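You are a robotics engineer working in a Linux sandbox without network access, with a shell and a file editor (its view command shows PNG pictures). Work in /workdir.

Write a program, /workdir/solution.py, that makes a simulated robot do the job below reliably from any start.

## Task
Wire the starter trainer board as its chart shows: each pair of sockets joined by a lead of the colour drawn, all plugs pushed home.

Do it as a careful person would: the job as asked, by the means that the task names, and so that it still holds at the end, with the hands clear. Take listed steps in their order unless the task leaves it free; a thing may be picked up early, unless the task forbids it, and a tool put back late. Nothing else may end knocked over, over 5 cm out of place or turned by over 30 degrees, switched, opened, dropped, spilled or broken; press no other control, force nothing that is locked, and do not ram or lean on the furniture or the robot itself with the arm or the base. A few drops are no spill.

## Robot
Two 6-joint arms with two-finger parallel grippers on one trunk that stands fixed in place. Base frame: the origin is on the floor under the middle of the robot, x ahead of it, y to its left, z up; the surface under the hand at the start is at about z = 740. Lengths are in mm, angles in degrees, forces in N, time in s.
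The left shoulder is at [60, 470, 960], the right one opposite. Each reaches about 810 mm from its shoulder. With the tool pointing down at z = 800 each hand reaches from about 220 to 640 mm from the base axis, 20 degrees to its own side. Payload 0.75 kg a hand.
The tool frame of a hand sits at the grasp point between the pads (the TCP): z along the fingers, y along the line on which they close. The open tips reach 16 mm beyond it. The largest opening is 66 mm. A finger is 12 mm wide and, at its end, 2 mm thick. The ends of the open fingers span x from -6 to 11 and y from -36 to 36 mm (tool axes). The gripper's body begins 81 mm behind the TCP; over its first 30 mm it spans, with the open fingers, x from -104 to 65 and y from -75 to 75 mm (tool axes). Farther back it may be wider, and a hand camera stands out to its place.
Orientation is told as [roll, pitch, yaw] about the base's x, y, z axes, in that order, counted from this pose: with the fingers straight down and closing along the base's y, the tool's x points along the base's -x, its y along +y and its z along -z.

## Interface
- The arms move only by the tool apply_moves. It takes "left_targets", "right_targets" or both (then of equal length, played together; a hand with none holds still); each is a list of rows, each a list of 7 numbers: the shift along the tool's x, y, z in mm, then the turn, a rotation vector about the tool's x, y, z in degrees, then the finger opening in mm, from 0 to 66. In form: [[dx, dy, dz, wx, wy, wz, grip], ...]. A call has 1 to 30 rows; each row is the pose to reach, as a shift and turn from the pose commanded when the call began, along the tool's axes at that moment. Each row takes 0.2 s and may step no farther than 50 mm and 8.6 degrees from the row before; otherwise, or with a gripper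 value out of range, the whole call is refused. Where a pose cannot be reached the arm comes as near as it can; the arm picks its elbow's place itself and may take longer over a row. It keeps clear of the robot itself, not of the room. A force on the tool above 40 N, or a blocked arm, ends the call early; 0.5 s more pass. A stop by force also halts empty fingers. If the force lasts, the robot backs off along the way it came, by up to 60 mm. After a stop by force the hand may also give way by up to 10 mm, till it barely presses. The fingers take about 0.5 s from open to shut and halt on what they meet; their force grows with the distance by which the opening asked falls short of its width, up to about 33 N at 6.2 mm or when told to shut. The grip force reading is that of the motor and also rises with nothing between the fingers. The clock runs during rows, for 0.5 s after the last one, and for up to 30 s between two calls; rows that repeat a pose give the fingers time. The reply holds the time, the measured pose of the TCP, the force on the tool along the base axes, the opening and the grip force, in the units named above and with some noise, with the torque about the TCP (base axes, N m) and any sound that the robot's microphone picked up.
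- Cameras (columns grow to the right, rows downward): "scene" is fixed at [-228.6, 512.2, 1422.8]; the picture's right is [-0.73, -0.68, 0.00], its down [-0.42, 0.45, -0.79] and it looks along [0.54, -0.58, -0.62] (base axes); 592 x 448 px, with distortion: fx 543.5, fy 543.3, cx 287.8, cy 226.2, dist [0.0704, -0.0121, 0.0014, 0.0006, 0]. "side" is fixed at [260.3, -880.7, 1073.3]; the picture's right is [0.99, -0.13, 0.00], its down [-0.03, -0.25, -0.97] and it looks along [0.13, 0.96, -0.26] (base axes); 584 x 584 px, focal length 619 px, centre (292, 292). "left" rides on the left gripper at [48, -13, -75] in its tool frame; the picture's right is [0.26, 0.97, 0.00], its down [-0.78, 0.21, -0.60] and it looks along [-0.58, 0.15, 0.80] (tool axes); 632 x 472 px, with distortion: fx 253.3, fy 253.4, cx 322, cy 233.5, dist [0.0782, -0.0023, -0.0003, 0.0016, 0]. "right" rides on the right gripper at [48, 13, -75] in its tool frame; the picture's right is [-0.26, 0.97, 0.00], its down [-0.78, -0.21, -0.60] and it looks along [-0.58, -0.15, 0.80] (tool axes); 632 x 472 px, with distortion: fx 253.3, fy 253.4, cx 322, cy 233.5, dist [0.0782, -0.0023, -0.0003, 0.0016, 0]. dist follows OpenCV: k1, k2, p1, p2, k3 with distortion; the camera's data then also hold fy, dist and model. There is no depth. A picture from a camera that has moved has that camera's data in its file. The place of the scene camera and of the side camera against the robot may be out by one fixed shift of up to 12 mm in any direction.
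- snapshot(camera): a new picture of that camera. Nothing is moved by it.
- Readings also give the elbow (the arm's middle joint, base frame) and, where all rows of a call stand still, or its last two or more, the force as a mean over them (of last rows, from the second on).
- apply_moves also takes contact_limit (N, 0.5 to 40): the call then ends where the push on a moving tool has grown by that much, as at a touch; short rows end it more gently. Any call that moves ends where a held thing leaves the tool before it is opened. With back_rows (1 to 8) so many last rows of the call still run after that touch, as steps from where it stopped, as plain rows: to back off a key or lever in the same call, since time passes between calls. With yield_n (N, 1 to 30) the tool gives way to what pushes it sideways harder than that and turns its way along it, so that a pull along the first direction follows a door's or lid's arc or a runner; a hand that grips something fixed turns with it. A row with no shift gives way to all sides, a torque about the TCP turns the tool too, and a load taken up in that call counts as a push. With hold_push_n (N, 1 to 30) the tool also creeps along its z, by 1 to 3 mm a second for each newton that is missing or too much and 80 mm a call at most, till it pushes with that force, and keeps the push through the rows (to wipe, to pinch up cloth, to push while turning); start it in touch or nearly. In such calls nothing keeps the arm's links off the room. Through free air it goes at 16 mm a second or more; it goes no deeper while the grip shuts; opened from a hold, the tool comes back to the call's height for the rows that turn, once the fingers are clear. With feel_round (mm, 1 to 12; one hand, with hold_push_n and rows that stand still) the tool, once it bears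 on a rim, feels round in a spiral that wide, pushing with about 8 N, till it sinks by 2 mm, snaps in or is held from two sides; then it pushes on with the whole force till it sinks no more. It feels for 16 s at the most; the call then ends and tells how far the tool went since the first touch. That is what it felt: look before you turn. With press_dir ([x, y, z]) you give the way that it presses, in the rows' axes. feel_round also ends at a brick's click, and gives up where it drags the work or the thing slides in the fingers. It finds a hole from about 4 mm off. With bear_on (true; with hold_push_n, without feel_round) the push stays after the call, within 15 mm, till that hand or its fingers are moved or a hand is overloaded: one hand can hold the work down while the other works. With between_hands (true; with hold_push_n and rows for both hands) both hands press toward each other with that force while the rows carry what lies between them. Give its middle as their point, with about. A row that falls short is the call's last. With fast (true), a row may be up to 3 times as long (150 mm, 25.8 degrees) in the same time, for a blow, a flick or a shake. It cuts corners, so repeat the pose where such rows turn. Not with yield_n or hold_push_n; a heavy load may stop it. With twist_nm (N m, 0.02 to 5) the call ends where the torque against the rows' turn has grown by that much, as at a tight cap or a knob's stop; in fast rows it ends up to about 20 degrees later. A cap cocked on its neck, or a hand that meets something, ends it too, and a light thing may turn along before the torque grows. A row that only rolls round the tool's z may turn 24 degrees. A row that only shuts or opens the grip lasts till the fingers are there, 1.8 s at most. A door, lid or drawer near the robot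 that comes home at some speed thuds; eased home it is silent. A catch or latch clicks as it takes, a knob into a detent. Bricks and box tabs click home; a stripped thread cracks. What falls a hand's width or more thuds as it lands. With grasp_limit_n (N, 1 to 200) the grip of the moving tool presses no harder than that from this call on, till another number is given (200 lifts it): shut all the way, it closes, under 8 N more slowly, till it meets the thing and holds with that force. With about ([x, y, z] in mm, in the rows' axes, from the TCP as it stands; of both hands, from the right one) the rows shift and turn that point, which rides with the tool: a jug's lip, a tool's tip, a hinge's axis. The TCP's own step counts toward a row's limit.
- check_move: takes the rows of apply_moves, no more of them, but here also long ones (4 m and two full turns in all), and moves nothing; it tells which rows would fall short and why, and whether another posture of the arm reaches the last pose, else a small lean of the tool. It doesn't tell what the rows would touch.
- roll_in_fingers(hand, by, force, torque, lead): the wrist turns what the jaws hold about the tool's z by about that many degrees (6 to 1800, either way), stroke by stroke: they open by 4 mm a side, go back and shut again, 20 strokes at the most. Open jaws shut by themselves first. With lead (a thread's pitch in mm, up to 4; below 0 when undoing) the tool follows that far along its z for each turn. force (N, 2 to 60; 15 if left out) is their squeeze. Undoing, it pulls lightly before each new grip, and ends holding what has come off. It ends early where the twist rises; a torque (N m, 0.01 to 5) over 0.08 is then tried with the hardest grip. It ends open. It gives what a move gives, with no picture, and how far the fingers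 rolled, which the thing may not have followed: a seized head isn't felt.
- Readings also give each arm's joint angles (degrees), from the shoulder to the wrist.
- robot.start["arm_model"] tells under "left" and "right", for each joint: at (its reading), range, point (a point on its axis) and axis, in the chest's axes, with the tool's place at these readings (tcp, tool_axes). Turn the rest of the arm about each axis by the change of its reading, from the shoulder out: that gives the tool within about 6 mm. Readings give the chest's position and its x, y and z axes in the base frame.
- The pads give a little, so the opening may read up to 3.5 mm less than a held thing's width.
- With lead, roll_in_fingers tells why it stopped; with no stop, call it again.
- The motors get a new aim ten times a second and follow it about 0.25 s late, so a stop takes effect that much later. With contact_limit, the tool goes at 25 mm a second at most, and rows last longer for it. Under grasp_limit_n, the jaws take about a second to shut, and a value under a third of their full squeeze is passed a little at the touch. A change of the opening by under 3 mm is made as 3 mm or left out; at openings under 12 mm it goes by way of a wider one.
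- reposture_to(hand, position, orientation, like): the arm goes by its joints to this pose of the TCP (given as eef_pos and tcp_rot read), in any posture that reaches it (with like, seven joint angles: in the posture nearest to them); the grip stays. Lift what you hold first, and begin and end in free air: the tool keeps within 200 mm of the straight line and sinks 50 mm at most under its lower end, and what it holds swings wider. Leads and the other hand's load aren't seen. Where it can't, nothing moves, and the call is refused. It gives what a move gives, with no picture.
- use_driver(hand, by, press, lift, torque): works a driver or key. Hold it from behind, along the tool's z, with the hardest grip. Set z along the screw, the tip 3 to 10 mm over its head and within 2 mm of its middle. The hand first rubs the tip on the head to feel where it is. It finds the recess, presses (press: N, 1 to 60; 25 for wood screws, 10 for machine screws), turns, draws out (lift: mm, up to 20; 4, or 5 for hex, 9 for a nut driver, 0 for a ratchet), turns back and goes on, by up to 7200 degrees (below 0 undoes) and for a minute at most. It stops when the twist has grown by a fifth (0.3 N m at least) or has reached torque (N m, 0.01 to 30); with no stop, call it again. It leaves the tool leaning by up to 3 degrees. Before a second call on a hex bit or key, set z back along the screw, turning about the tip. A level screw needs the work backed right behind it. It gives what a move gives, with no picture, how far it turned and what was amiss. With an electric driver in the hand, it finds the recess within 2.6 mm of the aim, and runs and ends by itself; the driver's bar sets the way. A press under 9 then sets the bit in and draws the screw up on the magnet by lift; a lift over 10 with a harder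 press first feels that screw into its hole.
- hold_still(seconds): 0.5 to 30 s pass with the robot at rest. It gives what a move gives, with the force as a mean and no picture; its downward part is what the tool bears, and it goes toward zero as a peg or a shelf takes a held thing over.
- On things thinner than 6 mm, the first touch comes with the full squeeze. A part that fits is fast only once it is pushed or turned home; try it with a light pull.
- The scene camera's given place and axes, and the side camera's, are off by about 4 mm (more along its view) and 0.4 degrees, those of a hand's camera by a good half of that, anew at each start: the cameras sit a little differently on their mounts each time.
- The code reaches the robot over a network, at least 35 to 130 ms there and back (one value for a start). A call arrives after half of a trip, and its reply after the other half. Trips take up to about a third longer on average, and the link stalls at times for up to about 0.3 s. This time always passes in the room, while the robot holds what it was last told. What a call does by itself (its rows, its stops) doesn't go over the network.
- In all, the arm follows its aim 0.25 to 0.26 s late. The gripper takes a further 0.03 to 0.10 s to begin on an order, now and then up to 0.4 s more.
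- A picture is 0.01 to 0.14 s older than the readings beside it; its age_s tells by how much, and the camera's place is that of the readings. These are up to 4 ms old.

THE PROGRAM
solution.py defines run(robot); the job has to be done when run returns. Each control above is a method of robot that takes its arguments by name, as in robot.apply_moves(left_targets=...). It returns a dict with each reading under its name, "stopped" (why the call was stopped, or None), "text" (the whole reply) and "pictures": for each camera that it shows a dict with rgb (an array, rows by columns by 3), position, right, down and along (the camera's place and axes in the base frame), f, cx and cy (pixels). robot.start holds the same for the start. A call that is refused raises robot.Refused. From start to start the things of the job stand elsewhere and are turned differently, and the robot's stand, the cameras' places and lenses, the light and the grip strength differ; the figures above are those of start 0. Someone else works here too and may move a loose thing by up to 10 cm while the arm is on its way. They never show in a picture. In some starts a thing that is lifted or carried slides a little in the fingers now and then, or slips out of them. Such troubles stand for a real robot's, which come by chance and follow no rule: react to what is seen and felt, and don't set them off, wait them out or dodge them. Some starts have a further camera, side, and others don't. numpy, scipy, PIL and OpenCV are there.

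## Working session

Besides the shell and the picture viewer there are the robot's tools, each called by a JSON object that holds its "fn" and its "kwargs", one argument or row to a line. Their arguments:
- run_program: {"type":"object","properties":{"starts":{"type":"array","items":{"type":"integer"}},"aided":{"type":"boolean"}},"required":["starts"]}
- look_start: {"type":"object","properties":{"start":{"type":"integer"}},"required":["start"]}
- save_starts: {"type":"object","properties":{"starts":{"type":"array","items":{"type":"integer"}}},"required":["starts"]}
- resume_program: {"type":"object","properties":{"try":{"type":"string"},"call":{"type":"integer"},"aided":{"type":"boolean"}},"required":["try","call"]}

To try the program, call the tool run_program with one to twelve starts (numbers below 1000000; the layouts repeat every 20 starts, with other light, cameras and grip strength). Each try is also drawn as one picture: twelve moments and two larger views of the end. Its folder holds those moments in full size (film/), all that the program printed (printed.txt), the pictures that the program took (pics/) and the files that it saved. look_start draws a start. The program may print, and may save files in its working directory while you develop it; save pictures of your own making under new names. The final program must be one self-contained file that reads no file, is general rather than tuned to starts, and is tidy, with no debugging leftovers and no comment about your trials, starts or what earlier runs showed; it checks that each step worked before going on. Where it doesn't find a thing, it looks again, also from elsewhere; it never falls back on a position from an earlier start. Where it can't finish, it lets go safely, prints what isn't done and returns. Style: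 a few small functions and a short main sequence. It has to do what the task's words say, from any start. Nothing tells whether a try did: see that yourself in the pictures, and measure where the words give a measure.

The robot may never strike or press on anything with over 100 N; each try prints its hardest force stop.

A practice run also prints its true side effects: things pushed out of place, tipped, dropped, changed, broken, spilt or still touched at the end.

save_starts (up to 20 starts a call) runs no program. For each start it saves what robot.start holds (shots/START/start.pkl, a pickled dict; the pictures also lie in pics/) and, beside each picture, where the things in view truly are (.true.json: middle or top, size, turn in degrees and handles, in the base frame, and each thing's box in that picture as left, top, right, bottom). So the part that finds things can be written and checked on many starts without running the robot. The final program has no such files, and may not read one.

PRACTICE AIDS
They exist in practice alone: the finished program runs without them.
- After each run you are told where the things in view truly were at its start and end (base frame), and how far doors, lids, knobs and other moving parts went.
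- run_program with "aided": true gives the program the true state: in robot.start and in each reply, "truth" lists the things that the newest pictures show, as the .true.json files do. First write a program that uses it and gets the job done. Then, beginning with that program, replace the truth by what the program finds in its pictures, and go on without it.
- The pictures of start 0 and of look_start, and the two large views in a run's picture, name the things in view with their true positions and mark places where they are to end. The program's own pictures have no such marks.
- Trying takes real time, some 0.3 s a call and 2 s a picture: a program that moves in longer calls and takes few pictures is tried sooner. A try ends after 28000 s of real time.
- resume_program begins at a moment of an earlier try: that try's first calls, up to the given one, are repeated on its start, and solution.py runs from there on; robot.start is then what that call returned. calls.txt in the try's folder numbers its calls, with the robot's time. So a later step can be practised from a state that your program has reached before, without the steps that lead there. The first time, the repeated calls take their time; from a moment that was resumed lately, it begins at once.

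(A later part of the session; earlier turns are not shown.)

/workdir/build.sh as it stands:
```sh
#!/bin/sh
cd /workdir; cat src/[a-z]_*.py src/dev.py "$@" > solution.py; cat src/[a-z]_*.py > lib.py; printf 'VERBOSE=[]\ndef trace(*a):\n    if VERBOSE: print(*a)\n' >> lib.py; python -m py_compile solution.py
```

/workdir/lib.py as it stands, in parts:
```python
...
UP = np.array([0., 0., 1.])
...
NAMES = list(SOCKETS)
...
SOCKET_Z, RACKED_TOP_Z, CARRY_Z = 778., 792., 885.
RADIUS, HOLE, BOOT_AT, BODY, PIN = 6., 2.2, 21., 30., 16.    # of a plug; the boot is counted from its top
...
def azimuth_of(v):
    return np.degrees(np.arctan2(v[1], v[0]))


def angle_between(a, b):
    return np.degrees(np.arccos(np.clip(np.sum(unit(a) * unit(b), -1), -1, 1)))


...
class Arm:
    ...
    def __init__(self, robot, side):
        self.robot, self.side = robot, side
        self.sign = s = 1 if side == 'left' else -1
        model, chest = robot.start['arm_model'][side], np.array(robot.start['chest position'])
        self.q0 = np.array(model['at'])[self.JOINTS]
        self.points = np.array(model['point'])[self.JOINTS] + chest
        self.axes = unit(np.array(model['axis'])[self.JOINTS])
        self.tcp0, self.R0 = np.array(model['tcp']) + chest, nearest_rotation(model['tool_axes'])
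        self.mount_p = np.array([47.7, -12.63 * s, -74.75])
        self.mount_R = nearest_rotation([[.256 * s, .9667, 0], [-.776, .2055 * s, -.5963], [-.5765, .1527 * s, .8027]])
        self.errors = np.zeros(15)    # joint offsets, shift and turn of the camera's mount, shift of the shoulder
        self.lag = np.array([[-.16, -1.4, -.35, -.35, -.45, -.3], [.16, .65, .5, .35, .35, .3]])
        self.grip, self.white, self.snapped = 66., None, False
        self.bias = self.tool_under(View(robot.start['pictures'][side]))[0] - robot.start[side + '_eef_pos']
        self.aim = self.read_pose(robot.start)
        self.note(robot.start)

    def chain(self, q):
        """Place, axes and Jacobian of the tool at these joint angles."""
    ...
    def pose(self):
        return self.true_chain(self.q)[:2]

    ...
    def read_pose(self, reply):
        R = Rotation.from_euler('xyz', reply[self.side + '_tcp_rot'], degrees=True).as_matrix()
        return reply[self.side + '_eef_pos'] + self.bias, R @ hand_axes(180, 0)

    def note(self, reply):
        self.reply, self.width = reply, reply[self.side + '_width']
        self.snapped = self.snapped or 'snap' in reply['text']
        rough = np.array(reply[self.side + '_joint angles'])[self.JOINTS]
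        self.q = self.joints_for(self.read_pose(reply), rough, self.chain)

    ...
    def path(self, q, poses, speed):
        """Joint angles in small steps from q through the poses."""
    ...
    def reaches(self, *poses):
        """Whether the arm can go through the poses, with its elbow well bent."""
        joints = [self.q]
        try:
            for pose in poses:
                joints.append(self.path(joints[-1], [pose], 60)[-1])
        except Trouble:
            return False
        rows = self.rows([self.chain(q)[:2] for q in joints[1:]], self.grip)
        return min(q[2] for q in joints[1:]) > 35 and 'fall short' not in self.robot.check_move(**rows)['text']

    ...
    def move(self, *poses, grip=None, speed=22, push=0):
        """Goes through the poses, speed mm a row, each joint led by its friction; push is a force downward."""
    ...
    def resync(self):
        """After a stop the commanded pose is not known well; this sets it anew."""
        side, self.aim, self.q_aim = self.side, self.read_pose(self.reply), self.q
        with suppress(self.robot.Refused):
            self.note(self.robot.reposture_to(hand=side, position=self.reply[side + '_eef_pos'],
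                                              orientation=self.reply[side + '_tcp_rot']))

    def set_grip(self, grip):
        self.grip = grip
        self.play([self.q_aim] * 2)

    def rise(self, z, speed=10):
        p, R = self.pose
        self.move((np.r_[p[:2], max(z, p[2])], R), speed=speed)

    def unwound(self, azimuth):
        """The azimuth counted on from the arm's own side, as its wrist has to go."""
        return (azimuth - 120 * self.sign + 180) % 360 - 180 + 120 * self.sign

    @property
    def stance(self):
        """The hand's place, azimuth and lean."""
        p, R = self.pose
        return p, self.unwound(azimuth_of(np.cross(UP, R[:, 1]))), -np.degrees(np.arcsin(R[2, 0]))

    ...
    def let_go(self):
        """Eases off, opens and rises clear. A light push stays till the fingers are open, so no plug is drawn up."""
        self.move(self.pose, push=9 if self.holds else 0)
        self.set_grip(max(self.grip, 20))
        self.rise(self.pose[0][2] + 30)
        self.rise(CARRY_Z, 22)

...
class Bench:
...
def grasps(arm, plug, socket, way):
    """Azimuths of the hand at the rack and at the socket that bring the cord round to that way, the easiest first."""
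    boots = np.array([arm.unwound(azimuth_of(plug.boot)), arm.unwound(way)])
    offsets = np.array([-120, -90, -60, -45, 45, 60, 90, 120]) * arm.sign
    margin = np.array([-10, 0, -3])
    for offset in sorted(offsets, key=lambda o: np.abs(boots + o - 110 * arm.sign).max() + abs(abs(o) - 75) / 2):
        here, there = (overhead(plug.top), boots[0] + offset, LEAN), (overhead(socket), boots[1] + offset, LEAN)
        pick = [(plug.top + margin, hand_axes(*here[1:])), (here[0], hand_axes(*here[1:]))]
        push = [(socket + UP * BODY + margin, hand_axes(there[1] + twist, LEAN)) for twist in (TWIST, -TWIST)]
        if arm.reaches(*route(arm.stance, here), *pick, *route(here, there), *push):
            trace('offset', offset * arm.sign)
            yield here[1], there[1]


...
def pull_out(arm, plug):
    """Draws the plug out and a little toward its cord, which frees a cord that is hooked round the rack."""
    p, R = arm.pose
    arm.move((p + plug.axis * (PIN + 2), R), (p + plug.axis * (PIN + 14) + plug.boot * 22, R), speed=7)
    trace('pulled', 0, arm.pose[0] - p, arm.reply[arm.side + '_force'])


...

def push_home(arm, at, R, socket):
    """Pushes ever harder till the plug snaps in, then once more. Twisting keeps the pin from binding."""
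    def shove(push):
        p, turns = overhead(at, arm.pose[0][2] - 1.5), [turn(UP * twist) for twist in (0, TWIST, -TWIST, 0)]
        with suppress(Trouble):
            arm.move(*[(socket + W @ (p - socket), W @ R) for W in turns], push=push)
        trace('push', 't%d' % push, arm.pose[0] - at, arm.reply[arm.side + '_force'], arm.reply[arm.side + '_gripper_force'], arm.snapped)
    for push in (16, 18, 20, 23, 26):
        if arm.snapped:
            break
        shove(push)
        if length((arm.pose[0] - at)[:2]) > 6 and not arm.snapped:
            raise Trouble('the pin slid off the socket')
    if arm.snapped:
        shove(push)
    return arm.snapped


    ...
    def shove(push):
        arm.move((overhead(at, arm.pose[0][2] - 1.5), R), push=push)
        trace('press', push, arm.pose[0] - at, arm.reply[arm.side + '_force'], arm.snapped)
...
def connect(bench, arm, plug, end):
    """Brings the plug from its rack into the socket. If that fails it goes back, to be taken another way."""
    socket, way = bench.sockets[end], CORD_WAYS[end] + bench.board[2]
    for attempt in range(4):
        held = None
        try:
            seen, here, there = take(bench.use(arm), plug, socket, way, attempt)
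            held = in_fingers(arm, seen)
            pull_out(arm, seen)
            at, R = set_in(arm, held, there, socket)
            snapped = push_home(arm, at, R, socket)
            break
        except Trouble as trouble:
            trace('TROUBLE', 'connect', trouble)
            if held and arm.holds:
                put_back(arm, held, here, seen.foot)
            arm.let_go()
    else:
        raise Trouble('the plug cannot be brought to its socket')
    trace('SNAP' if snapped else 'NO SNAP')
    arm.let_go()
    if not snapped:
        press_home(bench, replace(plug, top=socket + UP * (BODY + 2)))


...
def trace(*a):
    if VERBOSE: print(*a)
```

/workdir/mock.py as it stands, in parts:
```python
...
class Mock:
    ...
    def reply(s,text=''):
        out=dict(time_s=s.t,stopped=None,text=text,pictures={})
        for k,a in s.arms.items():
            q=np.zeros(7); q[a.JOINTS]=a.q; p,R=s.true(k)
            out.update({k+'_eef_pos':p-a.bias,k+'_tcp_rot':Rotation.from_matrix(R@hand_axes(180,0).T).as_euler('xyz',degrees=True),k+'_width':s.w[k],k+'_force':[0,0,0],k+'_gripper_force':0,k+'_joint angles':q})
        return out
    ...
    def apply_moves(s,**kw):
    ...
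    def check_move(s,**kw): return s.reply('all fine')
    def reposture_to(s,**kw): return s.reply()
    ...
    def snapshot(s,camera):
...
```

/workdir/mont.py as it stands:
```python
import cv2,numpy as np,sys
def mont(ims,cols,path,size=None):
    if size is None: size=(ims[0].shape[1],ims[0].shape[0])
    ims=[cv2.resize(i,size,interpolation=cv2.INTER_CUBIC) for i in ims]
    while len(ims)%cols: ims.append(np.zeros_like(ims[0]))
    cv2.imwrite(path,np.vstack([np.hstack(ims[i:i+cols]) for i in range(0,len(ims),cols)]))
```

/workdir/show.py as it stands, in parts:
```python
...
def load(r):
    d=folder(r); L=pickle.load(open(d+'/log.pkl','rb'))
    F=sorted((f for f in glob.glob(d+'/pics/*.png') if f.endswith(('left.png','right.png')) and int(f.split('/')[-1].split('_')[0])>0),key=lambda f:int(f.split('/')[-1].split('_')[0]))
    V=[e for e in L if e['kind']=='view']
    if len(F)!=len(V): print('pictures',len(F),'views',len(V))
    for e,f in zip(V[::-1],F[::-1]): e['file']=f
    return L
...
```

```bash
cd /workdir && cat > catch.py <<'E'
import pickle,glob,sys,numpy as np
np.set_printoptions(precision=1,suppress=True,linewidth=200)
rows=[]
for f in sorted(f for r in sys.argv[1:] for f in glob.glob(f'runs/{int(r):03d}_*/log.pkl')):
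    L=pickle.load(open(f,'rb')); name=None
    offs=[];cur=None
    for l in open(f.replace('log.pkl','trace.txt')):
        if '====' in l: cur=l.split()[3]
        if '] offset' in l: offs.append((cur,l.split()[-1]))
    offs=dict(offs)
    for k,e in enumerate(L):
        if e['kind']=='trace' and e['args'][0]=='====': name=e['args'][1]
        if e['kind']=='trace' and e['args'][0] in('SNAP','NO SNAP'):
            prev=[m for m in L[:k] if m['kind']=='move'][-1]; nxt=[m for m in L[k:k+9] if m['kind']=='move'][:5]
            i=[m['tag'] for m in nxt].index('rise'); o,r=nxt[i-1],nxt[i]
            rows.append((f[5:17],name,offs.get(name),round(prev['pose'][0][2]-808,1),round(o['pose'][0][2]-808,1),round(r['pose'][0][2]-o['pose'][0][2],1),r['force'][2]))
A=np.array([r[3:] for r in rows]); print(len(A),'depth after shove, depth opened, rise, Fz')
for q in (0,1,10,50,90,99): print(q,np.percentile(A,q,axis=0))
print('least rise')
for r in sorted(rows,key=lambda r:r[5])[:6]: print(*r)
print('deepest')
for r in sorted(rows,key=lambda r:r[4])[:16]: print(*r)
E
python catch.py 23 24; python catch.py 27; grep -l "stopped in row" runs/02[0-7]_*/trace.txt; grep -c "pop" runs/0[12]*/trace.txt | grep -v ":0"
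```

```text
384 depth after shove, depth opened, rise, Fz
0 [-12.3 -12.3  18.9  -8.9]
1 [-11.3 -11.3  21.9  -8.6]
10 [-7.5 -7.3 24.3 -7.8]
50 [-3.7 -3.6 28.1 -6.8]
90 [-1.  -0.9 30.8 -5.8]
99 [ 0.3  0.4 32.2 -5.2]
least rise
024_start517 95 -45 -7.7 -7.9 18.9 -5.4
024_start514 0B 60 -6.5 -6.2 19.4 -6.6
023_start502 0B 60 -7.6 -7.5 21.0 -5.7
024_start522 95 -45 -7.8 -7.9 21.8 -6.4
023_start508 95 -45 -7.4 -7.2 21.9 -6.1
024_start512 0B 90 -1.7 -3.3 22.2 -7.2
deepest
023_start500 A2 90 -12.3 -12.3 30.9 -7.3
024_start517 +B -120 -11.8 -11.8 26.1 -5.9
024_start519 +B -120 -11.3 -11.5 28.6 -6.9
023_start501 A2 90 -11.2 -11.4 27.7 -6.9
023_start502 A2 90 -11.3 -11.3 28.6 -7.7
024_start513 A2 90 -11.4 -11.3 29.3 -7.1
024_start519 A2 90 -11.3 -11.3 30.9 -7.4
023_start502 +B -120 -11.0 -11.0 28.1 -6.7
024_start519 1 -60 -11.3 -10.9 26.8 -6.1
023_start500 0B 60 -10.6 -10.6 23.7 -6.1
023_start508 +B -120 -10.9 -10.6 28.1 -5.8
023_start511 A2 120 -10.1 -10.2 30.8 -7.9
024_start523 0B 60 -9.8 -10.2 22.7 -6.2
023_start503 A2 90 -10.2 -9.9 32.0 -7.8
024_start517 +A -90 -10.2 -9.8 27.1 -5.8
024_start519 95 -45 -11.4 -9.7 23.0 -6.7
149 depth after shove, depth opened, rise, Fz
0 [-12.1 -12.2   7.  -21.1]
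1 [-11.8 -12.2  13.6 -11.6]
10 [-8.8 -9.3 24.4 -7.9]
50 [-4.  -4.7 28.  -6.7]
90 [-1.4 -2.2 30.6 -5.6]
99 [-0.1 -0.1 32.  -4.7]
least rise
027_start524 97 -60 -5.4 -5.8 7.0 -21.1
027_start524 95 -45 -10.3 -12.2 7.3 -14.3
027_start524 +A -60 -10.1 -11.0 20.4 -7.1
027_start529 0B 60 -5.4 -4.8 21.5 -6.2
027_start527 0B 60 -8.4 -10.6 22.6 -6.6
027_start409 95 -45 -3.0 -2.7 22.7 -6.2
deepest
027_start524 95 -45 -10.3 -12.2 7.3 -14.3
027_start525 0B 90 -12.1 -12.2 28.0 -4.8
027_start526 0B 60 -11.5 -12.1 22.7 -6.1
027_start409 +B -120 -12.0 -12.0 28.0 -7.6
027_start515 +B -120 -11.4 -11.9 29.2 -7.3
027_start526 +B -120 -10.8 -11.6 27.2 -7.0
027_start526 X1 60 -10.6 -11.6 31.3 -7.4
027_start524 +A -60 -10.1 -11.0 20.4 -7.1
027_start530 0B 90 -10.6 -11.0 24.9 -4.6
027_start527 0B 60 -8.4 -10.6 22.6 -6.6
027_start527 +B -120 -9.4 -10.6 28.9 -7.7
027_start524 0B 60 -10.0 -10.3 23.6 -5.7
027_start409 0B 60 -11.2 -10.0 28.1 -5.2
027_start525 A2 -45 -9.6 -9.6 28.0 -5.6
027_start524 2 -45 -7.6 -9.5 26.1 -5.4
027_start525 97 -60 -9.5 -9.3 24.6 -6.2
runs/020_start406/trace.txt
runs/022_start316/trace.txt
runs/027_start524/trace.txt
runs/027_start530/trace.txt
runs/027_start524/trace.txt:2
```

```bash
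cd /workdir && echo "cols: force after shove(3), ease move(3), ease force(3), open move(3)"; python ease.py 23 24 | cut -c1-200; python ease.py 27 | head -5; grep -n "let_go" -A6 old/b23/b_arm.py | head -12
```

```text
cols: force after shove(3), ease move(3), ease force(3), open move(3)
1 [ -9.4 -18.9   6.2  -0.5  -0.5  -0.7 -11.7 -17.1  -9.3  -2.9  -2.   -1.5  -7.9 -11.3  -3.4]
10 [ -6.  -15.3   8.4  -0.3  -0.3  -0.2  -5.2  -6.9  -6.3  -2.   -1.2  -0.2  -3.2  -5.   -2.3]
50 [ 4.8 -7.5 15.3 -0.1  0.   0.  -0.1 -0.1 -2.4  0.1 -0.   0.1  0.8 -0.1 -0.6]
90 [13.6 13.8 21.5  0.1  0.2  0.3  5.3  6.5  1.1  1.8  1.3  0.6  4.9  5.8  0.7]
99 [15.9 17.7 24.3  0.4  0.4  0.6  9.2 11.9  3.4  3.6  2.4  2.1  7.8 12.8  2.8]
024_start515 96 [1.9, 1.7, 21.3] [ 0.2 -0.3  0.7] [-5.2, -5.5, -7.4] [1.  0.3 0.9] [1.9, 0.0, -1.3] 19.9

023_start509 0B [-8.7, -11.6, 23.6] [-0.  -0.2  0.3] [-12.5, -19.6, -4.6] [0.8 2.6 3.5] [-8.7, -14.6, 0.3] 20.3
024_start520 0B [-6.7, -11.2, 21.2] [-0.2  0.4 -0.1] [-10.7, -15.4, -2.0] [1.1 1.9 3. ] [-8.6, -11.5, -0.3] 20.5
023_start508 97 [11.1, -15.5, 19.7] [-0.2 -0.2 -0. ] [-0.5, -0.5, 0.1] [3.6 1.5 2.3] [1.3, 0.4, 2.7] 20.2
024_start519 95 [-4.5, 11.5, 24.1] [-0.5 -0.5 -0.5] [-1.0, 2.0, -2.6] [4.1 1.5 2.2] [-0.7, 4.7, 1.3] 20.2
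023_start503 95 [-3.8, 9.4, 16.4] [-0.2  0.   0.5] [-8.8, 15.9, -3.1] [ 0.9 -0.5  2. ] [-7.1, 12.7, -0.1] 20.4
023_start508 1 [-4.0, -2.9, 19.6] [-0.3  0.2 -0. ] [-5.1, -9.1, -7.5] [0.6 0.9 1.9] [-3.8, -6.3, -1.2] 20.6
1 [ -8.6 -18.1   5.7  -0.3  -0.3  -0.6  -8.6 -15.2  -0.2  -3.8  -2.9  -3.3  -8.6 -13.1  -1.4]
10 [ -6.  -14.1   8.3  -0.2  -0.2  -0.1  -2.5  -8.5   2.9  -2.7  -1.8  -1.8  -2.9  -4.6  -0.6]
50 [ 4.3 -6.2 14.6 -0.  -0.   0.   1.8 -0.1  6.2 -0.1 -0.  -0.2  1.2  0.   2.5]
90 [12.8 13.  20.8  0.1  0.1  0.2  7.7  6.8  9.   1.9  1.9  0.2  5.7  5.7  5.9]
99 [15.7 16.7 24.4  0.3  0.4  0.3 10.6 16.2 13.1  3.4  3.2  0.5  9.8 12.5  9.8]
207:    def let_go(self):
208-        self.move(self.pose)
209-        self.set_grip(max(self.grip, 20))
210-        self.rise(self.pose[0][2] + 30)
211-        self.rise(CARRY_Z, 22)
212-
213-    def park(self):
```

```bash
cd /workdir && cat > solution.py <<'E'
import numpy as np, cv2
from scipy.spatial.transform import Rotation
def run(robot):
    r = robot.start
    R = Rotation.from_euler('xyz', r['left_tcp_rot'], degrees=True).as_matrix() @ np.diag([-1., 1, -1])
    def go(d, grip, n=4):
        d = R.T @ np.array(d, float)
        r = robot.apply_moves(left_targets=[[*(d * min(k, n) / n), 0, 0, 0, grip] for k in range(1, n + 2)])
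        print(r['left_eef_pos'], r['left_force'], r['left_width'], [l for l in r['text'].split('\n') if 'heard' in l or 'stop' in l])
    print(r['left_eef_pos'], r['left_force'], list(r))
    robot.snapshot(camera='left'); robot.snapshot(camera='scene')
    try: robot.snapshot(camera='side')
    except robot.Refused: pass
    go([0, 0, -30], 20)
    robot.snapshot(camera='left')
    go([0, 0, 0], 30, 1)
    robot.snapshot(camera='left')
    go([0, 0, 15], 30)
    go([0, 0, 15], 30)
    robot.snapshot(camera='left')
    go([0, 0, 15], 30)
    go([0, 0, 15], 30)
    robot.snapshot(camera='left')
E
echo
```

```text
(no output)
```

{"fn": "resume_program", "kwargs": {
  "try": "027_start524",
  "call": 300
}}

```text
start 524: the program ran to its end; ended at 478 s after 13 calls; force stops 0; side effects: none; picture: runs/029_start524/film.png
truly, at the start (base frame, mm): red patch lead middle [237.0, 323.0, 750.0]; red banana plug middle [219.0, 220.0, 769.0], turned 180.0 degrees; red banana plug middle [255.0, 220.0, 769.0], turned 180.0 degrees; red patch lead middle [309.0, 323.0, 750.0]; red banana plug middle [291.0, 220.0, 769.0], turned 180.0 degrees; red banana plug middle [327.0, 220.0, 769.0], turned 180.0 degrees; blue patch lead middle [381.0, 323.0, 750.0]; blue banana plug middle [363.0, 220.0, 769.0], turned 180.0 degrees; blue banana plug middle [399.0, 220.0, 769.0], turned 180.0 degrees; green patch lead middle [453.0, 323.0, 750.0]; green banana plug middle [435.0, 220.0, 769.0], turned 180.0 degrees; green banana plug middle [471.0, 220.0, 769.0], turned 180.0 degrees; yellow patch lead middle [237.0, -323.0, 750.0]; yellow banana plug middle [219.0, -220.0, 769.0], turned 0.0 degrees; yellow banana plug middle [255.0, -220.0, 769.0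], turned 0.0 degrees; yellow patch lead middle [309.0, -323.0, 750.0]
truly, at the end (base frame, mm): red patch lead middle [244.0, 80.0, 758.0]; red banana plug middle [374.0, 18.0, 786.0], turned -116.0 degrees; red banana plug middle [254.0, 219.0, 770.0], turned -25.0 degrees; red patch lead middle [309.0, 323.0, 750.0]; red banana plug middle [291.0, 220.0, 769.0], turned 180.0 degrees; red banana plug middle [327.0, 220.0, 769.0], turned 180.0 degrees; blue patch lead middle [381.0, 323.0, 750.0]; blue banana plug middle [363.0, 220.0, 769.0], turned 180.0 degrees; blue banana plug middle [399.0, 220.0, 769.0], turned 180.0 degrees; green patch lead middle [453.0, 323.0, 750.0]; green banana plug middle [435.0, 220.0, 769.0], turned 180.0 degrees; green banana plug middle [471.0, 220.0, 769.0], turned 180.0 degrees; yellow patch lead middle [266.0, -123.0, 765.0]; yellow banana plug middle [270.0, -15.0, 785.0], turned -33.0 degrees; yellow banana plug middle [374.0, -66.0, 785.0], turned -47.0 degrees; yellow patch lead middle [297.0, -208.0, 770.0]
[373.0, 23.1, 809.1] [7.7, -10.3, -21.6] ['stopped', 'text', 'time_s', 'left_eef_pos', 'left_tcp_rot', 'left_force', 'left_wrist_torque', 'left_width', 'left_gripper_force', 'left_joint angles', 'left_elbow', 'right_eef_pos', 'right_tcp_rot', 'right_force', 'right_wrist_torque', 'right_width', 'right_gripper_force', 'right_joint angles', 'right_elbow', "left joints allow a turn about the tool's z of", 'chest position', 'chest axes', 'pictures', 'arm_model']
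[378.4, 14.5, 818.7] [0.0, 0.8, 1.7] 20.5 []
[378.7, 15.2, 818.7] [-6.5, 10.7, 1.0] 30.6 []
[376.8, 17.8, 818.1] [3.3, -4.7, -4.1] 30.6 []
[374.7, 21.2, 826.8] [0.7, -2.2, -6.5] 30.6 []
[373.7, 22.5, 840.6] [-1.0, 0.8, -6.5] 30.6 []
[374.0, 21.9, 856.4] [0.6, -1.7, -5.9] 30.6 []
```

```bash
cd /workdir && ls runs/029_start524/pics; python - <<'E'
import cv2,glob
from mont import mont
F=sorted(glob.glob('runs/029_start524/pics/*left.png'))
ims=[]
for f in F[-5:]:
    i=cv2.imread(f); i=cv2.resize(i[130:400,200:460],None,fx=2,fy=2,interpolation=cv2.INTER_CUBIC); cv2.putText(i,f.split('/')[-1],(5,15),0,.5,(0,255,255),1); ims.append(i)
mont(ims,3,'v/a.png')
E
```

```text
343_left.json
343_left.png
344_scene.json
344_scene.png
345_side.json
345_side.png
347_left.json
347_left.png
349_left.json
349_left.png
352_left.json
352_left.png
355_left.json
355_left.png
```

View /workdir/v/a.png

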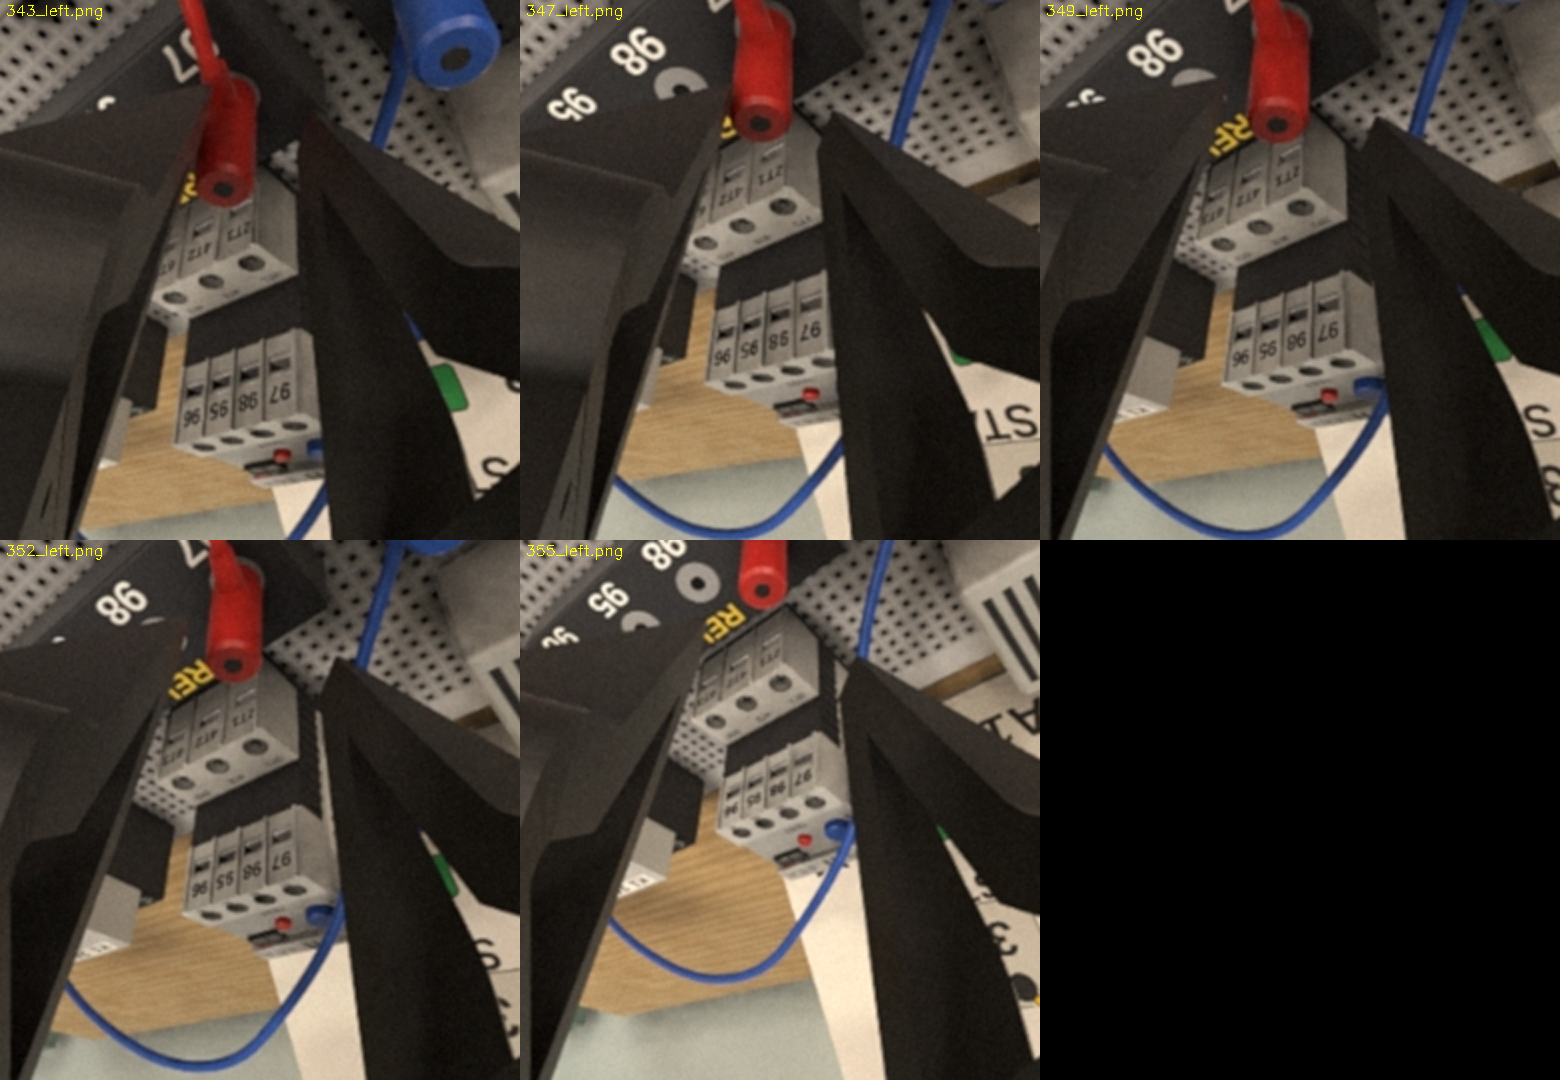

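```bash
cd /workdir && cat > /tmp/q.py <<'E'
import sys; sys.path.insert(0,'/workdir')
import pickle,numpy as np
np.set_printoptions(precision=2,suppress=True,linewidth=200)
L=pickle.load(open('runs/028_start530/log.pkl','rb'))
M=[e for e in L if e['kind']=='move' and e['tag']=='probe']
D=np.array([e['aims'][-1]-e['q'] for e in M])
up,dn=D[0::2],D[1::2]
print('up',up[:4].mean(0),up[4:10].mean(0),up[4:10].mean(0)-up[:4].mean(0))
print('dn',dn[:4].mean(0),dn[4:10].mean(0),dn[4:10].mean(0)-dn[:4].mean(0))
E
python /tmp/q.py; cat mock2.py; cat final.py
```

```text
up [ 0.14 -1.28 -0.39 -0.71  0.1   0.58] [ 0.01 -2.12 -0.77  0.12  0.14 -0.03] [-0.14 -0.84 -0.38  0.83  0.04 -0.61]
dn [ 0.15  0.57  0.45 -1.07 -0.41  0.95] [-0.06 -0.14  0.08 -0.01 -0.39  0.04] [-0.21 -0.71 -0.36  1.06  0.02 -0.91]
import mock,runpy,os
from mock import *
m=Mock('15_12'); os.chdir('/tmp/mock')
g=runpy.run_path('/workdir/solution.py'); G=g['wire'].__globals__; N=G['NAMES']
TRUE={("red","+A","97"),("red","+B","95"),("blue","0A","X2"),("blue","0B","A2"),("green","98","X1"),("yellow","96","1"),("yellow","2","3"),("yellow","A1","4")}
G['read_chart']=lambda b:sorted([(c,*sorted((N.index(a),N.index(b)))) for c,a,b in TRUE],key=lambda p:p[1])
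G['run'](m); print('ended',m.t)
"""Builds the clean program from src/."""
import re,glob,sys
s=''.join(open(f).read() for f in sorted(glob.glob('/workdir/src/[a-z]_*.py')))
s=re.sub(r'(?m)^ *trace\(.*\n','',s)
s=s.replace('for k in range(8):\n            p, R, J','for _ in range(8):\n            p, R, J').replace('except Trouble as trouble:\n            if ','except Trouble:\n            if ')
open(sys.argv[1],'w').write(s)
```

```bash
cd /workdir && mkdir -p old/b27 && cp src/[a-z]_*.py old/b27/ && python - <<'E'
import re
def sub(f,a,b):
    s=open(f).read(); assert s.count(a)==1,(f,a,s.count(a)); open(f,'w').write(s.replace(a,b))
A,B,E='src/a_geom.py','src/b_arm.py','src/e_steps.py'
sub(A,'''def angle_between(a, b):''','''def unwound(azimuth, near):
    """The azimuth, give or take full turns, that lies nearest to near."""
    return (azimuth - near + 180) % 360 - 180 + near


def angle_between(a, b):''')
sub(B,'''[[-.16, -1.4, -.35, -.35, -.45, -.3], [.16, .65, .5, .35, .35, .3]]''','''[[-.16, -2.15, -.75, -.35, -.45, -.3], [.16, -.1, .1, .35, .35, .3]]''')
sub(B,'''        self.aim = self.read_pose(robot.start)
        self.note(robot.start)
''','''        self.note(robot.start)
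        self.resync()
''')
sub(B,'''self.snapped = self.snapped or 'snap' in reply['text']''','''self.snapped = 'snap' in reply['text'] or (self.snapped and 'pop' not in reply['text'])''')
sub(B,'''        """Whether the arm can go through the poses, with its elbow well bent."""''','''        """Whether the arm can go through the poses, with its elbow well bent and its wrist short of its ends."""''')
sub(B,'''        return min(q[2] for q in joints[1:]) > 35 and 'fall short' not in self.robot.check_move(**rows)['text']''',
'''        easy = all(q[2] > 35 and abs(q[5]) < 162 for q in joints[1:])
        return easy and 'fall short' not in self.robot.check_move(**rows)['text']''')
sub(B,'''        """After a stop the commanded pose is not known well; this sets it anew."""
        side, self.aim, self.q_aim = self.side, self.read_pose(self.reply), self.q
        with suppress(self.robot.Refused):
            self.note(self.robot.reposture_to(hand=side, position=self.reply[side + '_eef_pos'],
                                              orientation=self.reply[side + '_tcp_rot']))''',
'''        """At the start and after a stop the commanded pose is not known well; this sets it anew."""
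        self.aim, self.q_aim = self.read_pose(self.reply), self.q
        p, angles, joints = (self.reply[self.side + name] for name in ('_eef_pos', '_tcp_rot', '_joint angles'))
        with suppress(self.robot.Refused):
            self.note(self.robot.reposture_to(hand=self.side, position=p, orientation=angles, like=joints))''')
sub(B,'''    def unwound(self, azimuth):
        """The azimuth counted on from the arm's own side, as its wrist has to go."""
        return (azimuth - 120 * self.sign + 180) % 360 - 180 + 120 * self.sign

''','')
sub(B,'''        """The hand's place, azimuth and lean."""
        p, R = self.pose
        return p, self.unwound(azimuth_of(np.cross(UP, R[:, 1]))), -np.degrees(np.arcsin(R[2, 0]))''',
'''        """The hand's place, azimuth (as far round as its wrist is wound) and lean."""
        p, R = self.pose
        azimuth = unwound(azimuth_of(np.cross(UP, R[:, 1])), (180 + self.q[5] - self.q[0]) * self.sign)
        return p, azimuth, -np.degrees(np.arcsin(R[2, 0]))''')
sub(B,'''        """Eases off, opens and rises clear. A light push stays till the fingers are open, so no plug is drawn up."""
        self.move(self.pose, push=9 if self.holds else 0)
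        self.set_grip(max(self.grip, 20))
        self.rise(self.pose[0][2] + 30)
        self.rise(CARRY_Z, 22)''',
'''        """Eases off to a light push, opens and rises clear. If a finger sticks, it eases off again and opens wider."""
        for grip in (20, 26, 30):
            self.move(self.pose, push=4)
            self.set_grip(max(self.grip, grip))
            z = self.pose[0][2]
            self.rise(z + 30)
            trace('rose', self.pose[0][2] - z, self.reply[self.side + '_force'])
            if self.pose[0][2] > z + 14:
                break
        self.rise(CARRY_Z, 22)''')
sub(E,'''np.array([arm.unwound(azimuth_of(plug.boot)), arm.unwound(way)])''','''np.array([unwound(azimuth_of(plug.boot), 90 * arm.sign), unwound(way, 120 * arm.sign)])''')
sub(E,'''    arm.move((p + plug.axis * (PIN + 2), R), (p + plug.axis * (PIN + 14) + plug.boot * 22, R), speed=7)
''','''    with suppress(Trouble):    # a pin that binds comes free as the hand rises straight up
        arm.move((p + plug.axis * (PIN + 2), R), (p + plug.axis * (PIN + 14) + plug.boot * 22, R), speed=7)
''')
sub(E,'''            snapped = push_home(arm, at, R, socket)
''','''            push_home(arm, at, R, socket)
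''')
sub(E,'''        shove(push)
    return arm.snapped
''','''        shove(push)
''')
sub(E,'''    trace('SNAP' if snapped else 'NO SNAP')
    arm.let_go()
    if not snapped:''','''    trace('SNAP' if arm.snapped else 'NO SNAP')
    arm.let_go()
    if not arm.snapped:''')
E
./build.sh; cat mock.py | head -60; python - <<'E'
import pickle,glob,re,numpy as np
from lib import *
worst=0;B=[]
for f in sorted(glob.glob('runs/02[347]_*/log.pkl')):
    for e in pickle.load(open(f,'rb')):
        if e['kind']=='move':
            s=1 if e['side']=='left' else -1; near=(180+e['q'][5]-e['q'][0])*s
            az=azimuth_of(np.cross(UP,e['pose'][1][:,1])); a=unwound(az,near)
            worst=max(worst,abs(a-near))
            if abs(a-unwound(az,120*s))>1: print(f,e['n'],a)
    side=None
    for l in open(f.replace('log.pkl','trace.txt')):
        if '====' in l: side=l.split()[4]; name=l.split()[3]
        m=re.search(r'boot (-?\d+)',l)
        if m and abs(int(m[1]))!=90: B.append((name,unwound(int(m[1])*(1 if side=='left' else -1),90)))
print(worst)
for n in NAMES:
    b=[x for k,x in B if k==n]; print(n,np.percentile(b,[0,10,50,90,100]) if b else '')
E
grep -h -o "heard: .*" runs/02*/trace.txt | cut -c1-30 | sort | uniq -c; python -c "
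import pickle; print('pop' in pickle.load(open('/workdir/shots/0/start.pkl','rb'))['text'])"
```

```text
"""smoke test: python mock.py RUN  (ideal arms, pictures replayed from that run by nearest camera pose, in order)"""
import sys,os,json,runpy,io,contextlib
from replay import *
class Mock:
    class Refused(Exception): pass
    def __init__(s,r):
        s.start=FakeRobot(int(r.split('_')[1])).start; s.t=0; s.arms={k:Arm(s,k) for k in ('left','right')}
        s.aim={k:a.aim for k,a in s.arms.items()}; s.w={k:66. for k in s.arms}; s.pics=[]; s.k=0
        for e in views(load(r)):
            j=json.load(open(e['file'][:-4]+'.json')); s.pics.append((e['side'],e['file'],j.get('camera',j)))
    def reply(s,text=''):
        out=dict(time_s=s.t,stopped=None,text=text,pictures={})
        for k,a in s.arms.items():
            q=np.zeros(7); q[a.JOINTS]=a.q; p,R=s.true(k)
            out.update({k+'_eef_pos':p-a.bias,k+'_tcp_rot':Rotation.from_matrix(R@hand_axes(180,0).T).as_euler('xyz',degrees=True),k+'_width':s.w[k],k+'_force':[0,0,0],k+'_gripper_force':0,k+'_joint angles':q})
        return out
    def true(s,k): return s.arms[k].chain(s.arms[k].q)[:2]
    def apply_moves(s,**kw):
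        text=''
        for k,a in s.arms.items():
            rows=kw.get(k+'_targets')
            if rows is None: continue
            assert 1<=len(rows)<=30; p0,R0=s.aim[k]; last=(p0,R0)
            for r in rows:
                r=np.array(r); pose=(p0+R0@r[:3],R0@turn(r[3:6])); assert 0<=r[6]<=66
                assert length(pose[0]-last[0])<=50 and length(turn_of(pose[1]@last[1].T))<=8.6; last=pose
                a.q=a.joints_for(pose,a.q,a.chain); s.t+=.2
            s.aim[k]=last; s.w[k]=max(r[6],10.5); a.q=a.q-[0,.4,0,0,0,0]; s.t+=.5
            if last[0][2]<800 and r[6]==0 and abs(last[0][1])<180: text='heard: snap'
        return s.reply(text)
    def check_move(s,**kw): return s.reply('all fine')
    def reposture_to(s,**kw): return s.reply()
    def hold_still(s,**kw): return s.reply()
    def snapshot(s,camera):
        out=s.reply()
        if camera in s.arms:
            a=s.arms[camera]; p,R=s.true(camera); pos=p+R@a.mount_p; along=(R@a.mount_R)[:,2]
            d=[length(pos-j['position'])+100*length(along-j['along'])+abs(i-s.k)*.3 if side==camera else 1e9 for i,(side,f,j) in enumerate(s.pics)]
            s.k=int(np.argmin(d)); side,f,j=s.pics[s.k]
            out['pictures']={camera:dict(j,rgb=cv2.imread(f)[:,:,::-1].copy())}
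        else: out['pictures']={camera:s.start['pictures'][camera]}
        return out
if __name__=='__main__':
    m=Mock(sys.argv[1]); os.makedirs('/tmp/mock',exist_ok=True); os.chdir('/tmp/mock')
    runpy.run_path('/workdir/solution.py')['run'](m); print('ended',m.t)
runs/027_start530/log.pkl 320 -319.43178394814186
runs/027_start530/log.pkl 321 -319.4105327793708
runs/027_start530/log.pkl 322 -319.4165059331025
runs/027_start530/log.pkl 323 -319.17734581271003
runs/027_start530/log.pkl 324 -319.16573174083845
runs/027_start530/log.pkl 326 -319.4145525089879
runs/027_start530/log.pkl 327 -319.39944326418436
runs/027_start530/log.pkl 328 -319.4016403779264
runs/027_start530/log.pkl 329 -319.34503357829925
runs/027_start530/log.pkl 330 -319.46243871630867
runs/027_start530/log.pkl 332 -319.3867188373226
runs/027_start530/log.pkl 334 -319.3592634794955
runs/027_start530/log.pkl 335 -319.3592634794955
runs/027_start530/log.pkl 336 -319.26604272310954
runs/027_start530/log.pkl 337 -319.2163401640928
runs/027_start530/log.pkl 339 -319.47858052469803
runs/027_start530/log.pkl 340 -319.4505151554258
runs/027_start530/log.pkl 341 -319.45556145613
runs/027_start530/log.pkl 342 -319.2355079142782
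runs/027_start530/log.pkl 343 -319.2225239148253
runs/027_start530/log.pkl 345 -319.517992907118
runs/027_start530/log.pkl 346 -319.54056818373743
runs/027_start530/log.pkl 347 -319.52645026229663
runs/027_start530/log.pkl 348 -319.28431091158916
runs/027_start530/log.pkl 349 -319.3633656336809
runs/027_start530/log.pkl 351 -319.65428004429316
runs/027_start530/log.pkl 352 -319.6431736143197
runs/027_start530/log.pkl 353 -319.6431736143197
runs/027_start530/log.pkl 354 -319.54902662170286
runs/027_start530/log.pkl 355 -319.62377083509756
runs/027_start530/log.pkl 357 -319.74632822718723
runs/027_start530/log.pkl 358 -319.75278225043326
runs/027_start530/log.pkl 359 -319.749982256118
runs/027_start530/log.pkl 360 -319.5435568883238
runs/027_start530/log.pkl 361 -319.6221501439225
runs/027_start530/log.pkl 362 -319.6221501439225
runs/027_start530/log.pkl 363 -319.6261791988888
runs/027_start530/log.pkl 364 -319.4712238930402
runs/027_start530/log.pkl 365 -319.4623933216217
runs/027_start530/log.pkl 367 -320.39046625774586
runs/027_start530/log.pkl 368 -320.36710047043783
runs/027_start530/log.pkl 369 -320.36359028329133
runs/027_start530/log.pkl 371 -320.5541236728623
runs/027_start530/log.pkl 373 -320.5330103084963
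runs/027_start530/log.pkl 375 -320.5563014011057
runs/027_start530/log.pkl 376 -320.5621459999901
runs/027_start530/log.pkl 377 -320.5621504706714
runs/027_start530/log.pkl 378 -320.56798720563654
43.396987434616136
1 [93. 93. 93. 93. 93.]
96 [141. 141. 141. 141. 144.]
4 [93. 93. 93. 93. 93.]
A1 [129. 129. 138. 141. 144.]
0B [93. 93. 93. 93. 99.]
A2 [-66.  -64.8  17.   18.   21. ]
3 [93. 93. 93. 93. 93.]
2 [162. 162. 162. 165. 165.]
97 [93. 93. 93. 93. 96.]
+A [195. 246. 246. 249. 249.]
95 [93. 93. 93. 93. 93.]
+B [210. 222. 222. 222. 225.]
X2 [93. 93. 93. 93. 99.]
0A [147. 150. 150. 150. 153.]
X1 [93. 93. 93. 96. 96.]
98 [168. 168. 168. 168. 171.]
      1 heard: pop', 'stopped in row 5
      1 heard: pop']
False
```

```bash
cd /workdir && python mock2.py | tail -3
```

```text
Traceback (most recent call last):
  File "/workdir/mock2.py", line 3, in <module>
    m=Mock('15_12'); os.chdir('/tmp/mock')
  File "/workdir/mock.py", line 7, in __init__
    s.start=FakeRobot(int(r.split('_')[1])).start; s.t=0; s.arms={k:Arm(s,k) for k in ('left','right')}
                                                                    ~~~^^^^^
  File "/workdir/lib.py", line 175, in __init__
    self.resync()
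    ~~~~~~~~~~~^^
  File "/workdir/lib.py", line 328, in resync
    self.note(self.robot.reposture_to(hand=self.side, position=p, orientation=angles, like=joints))
              ~~~~~~~~~~~~~~~~~~~~~~~^^^^^^^^^^^^^^^^^^^^^^^^^^^^^^^^^^^^^^^^^^^^^^^^^^^^^^^^^^^^^
  File "/workdir/mock.py", line 32, in reposture_to
    def reposture_to(s,**kw): return s.reply()
                                     ~~~~~~~^^
  File "/workdir/mock.py", line 13, in reply
    for k,a in s.arms.items():
               ^^^^^^
AttributeError: 'Mock' object has no attribute 'arms'
```

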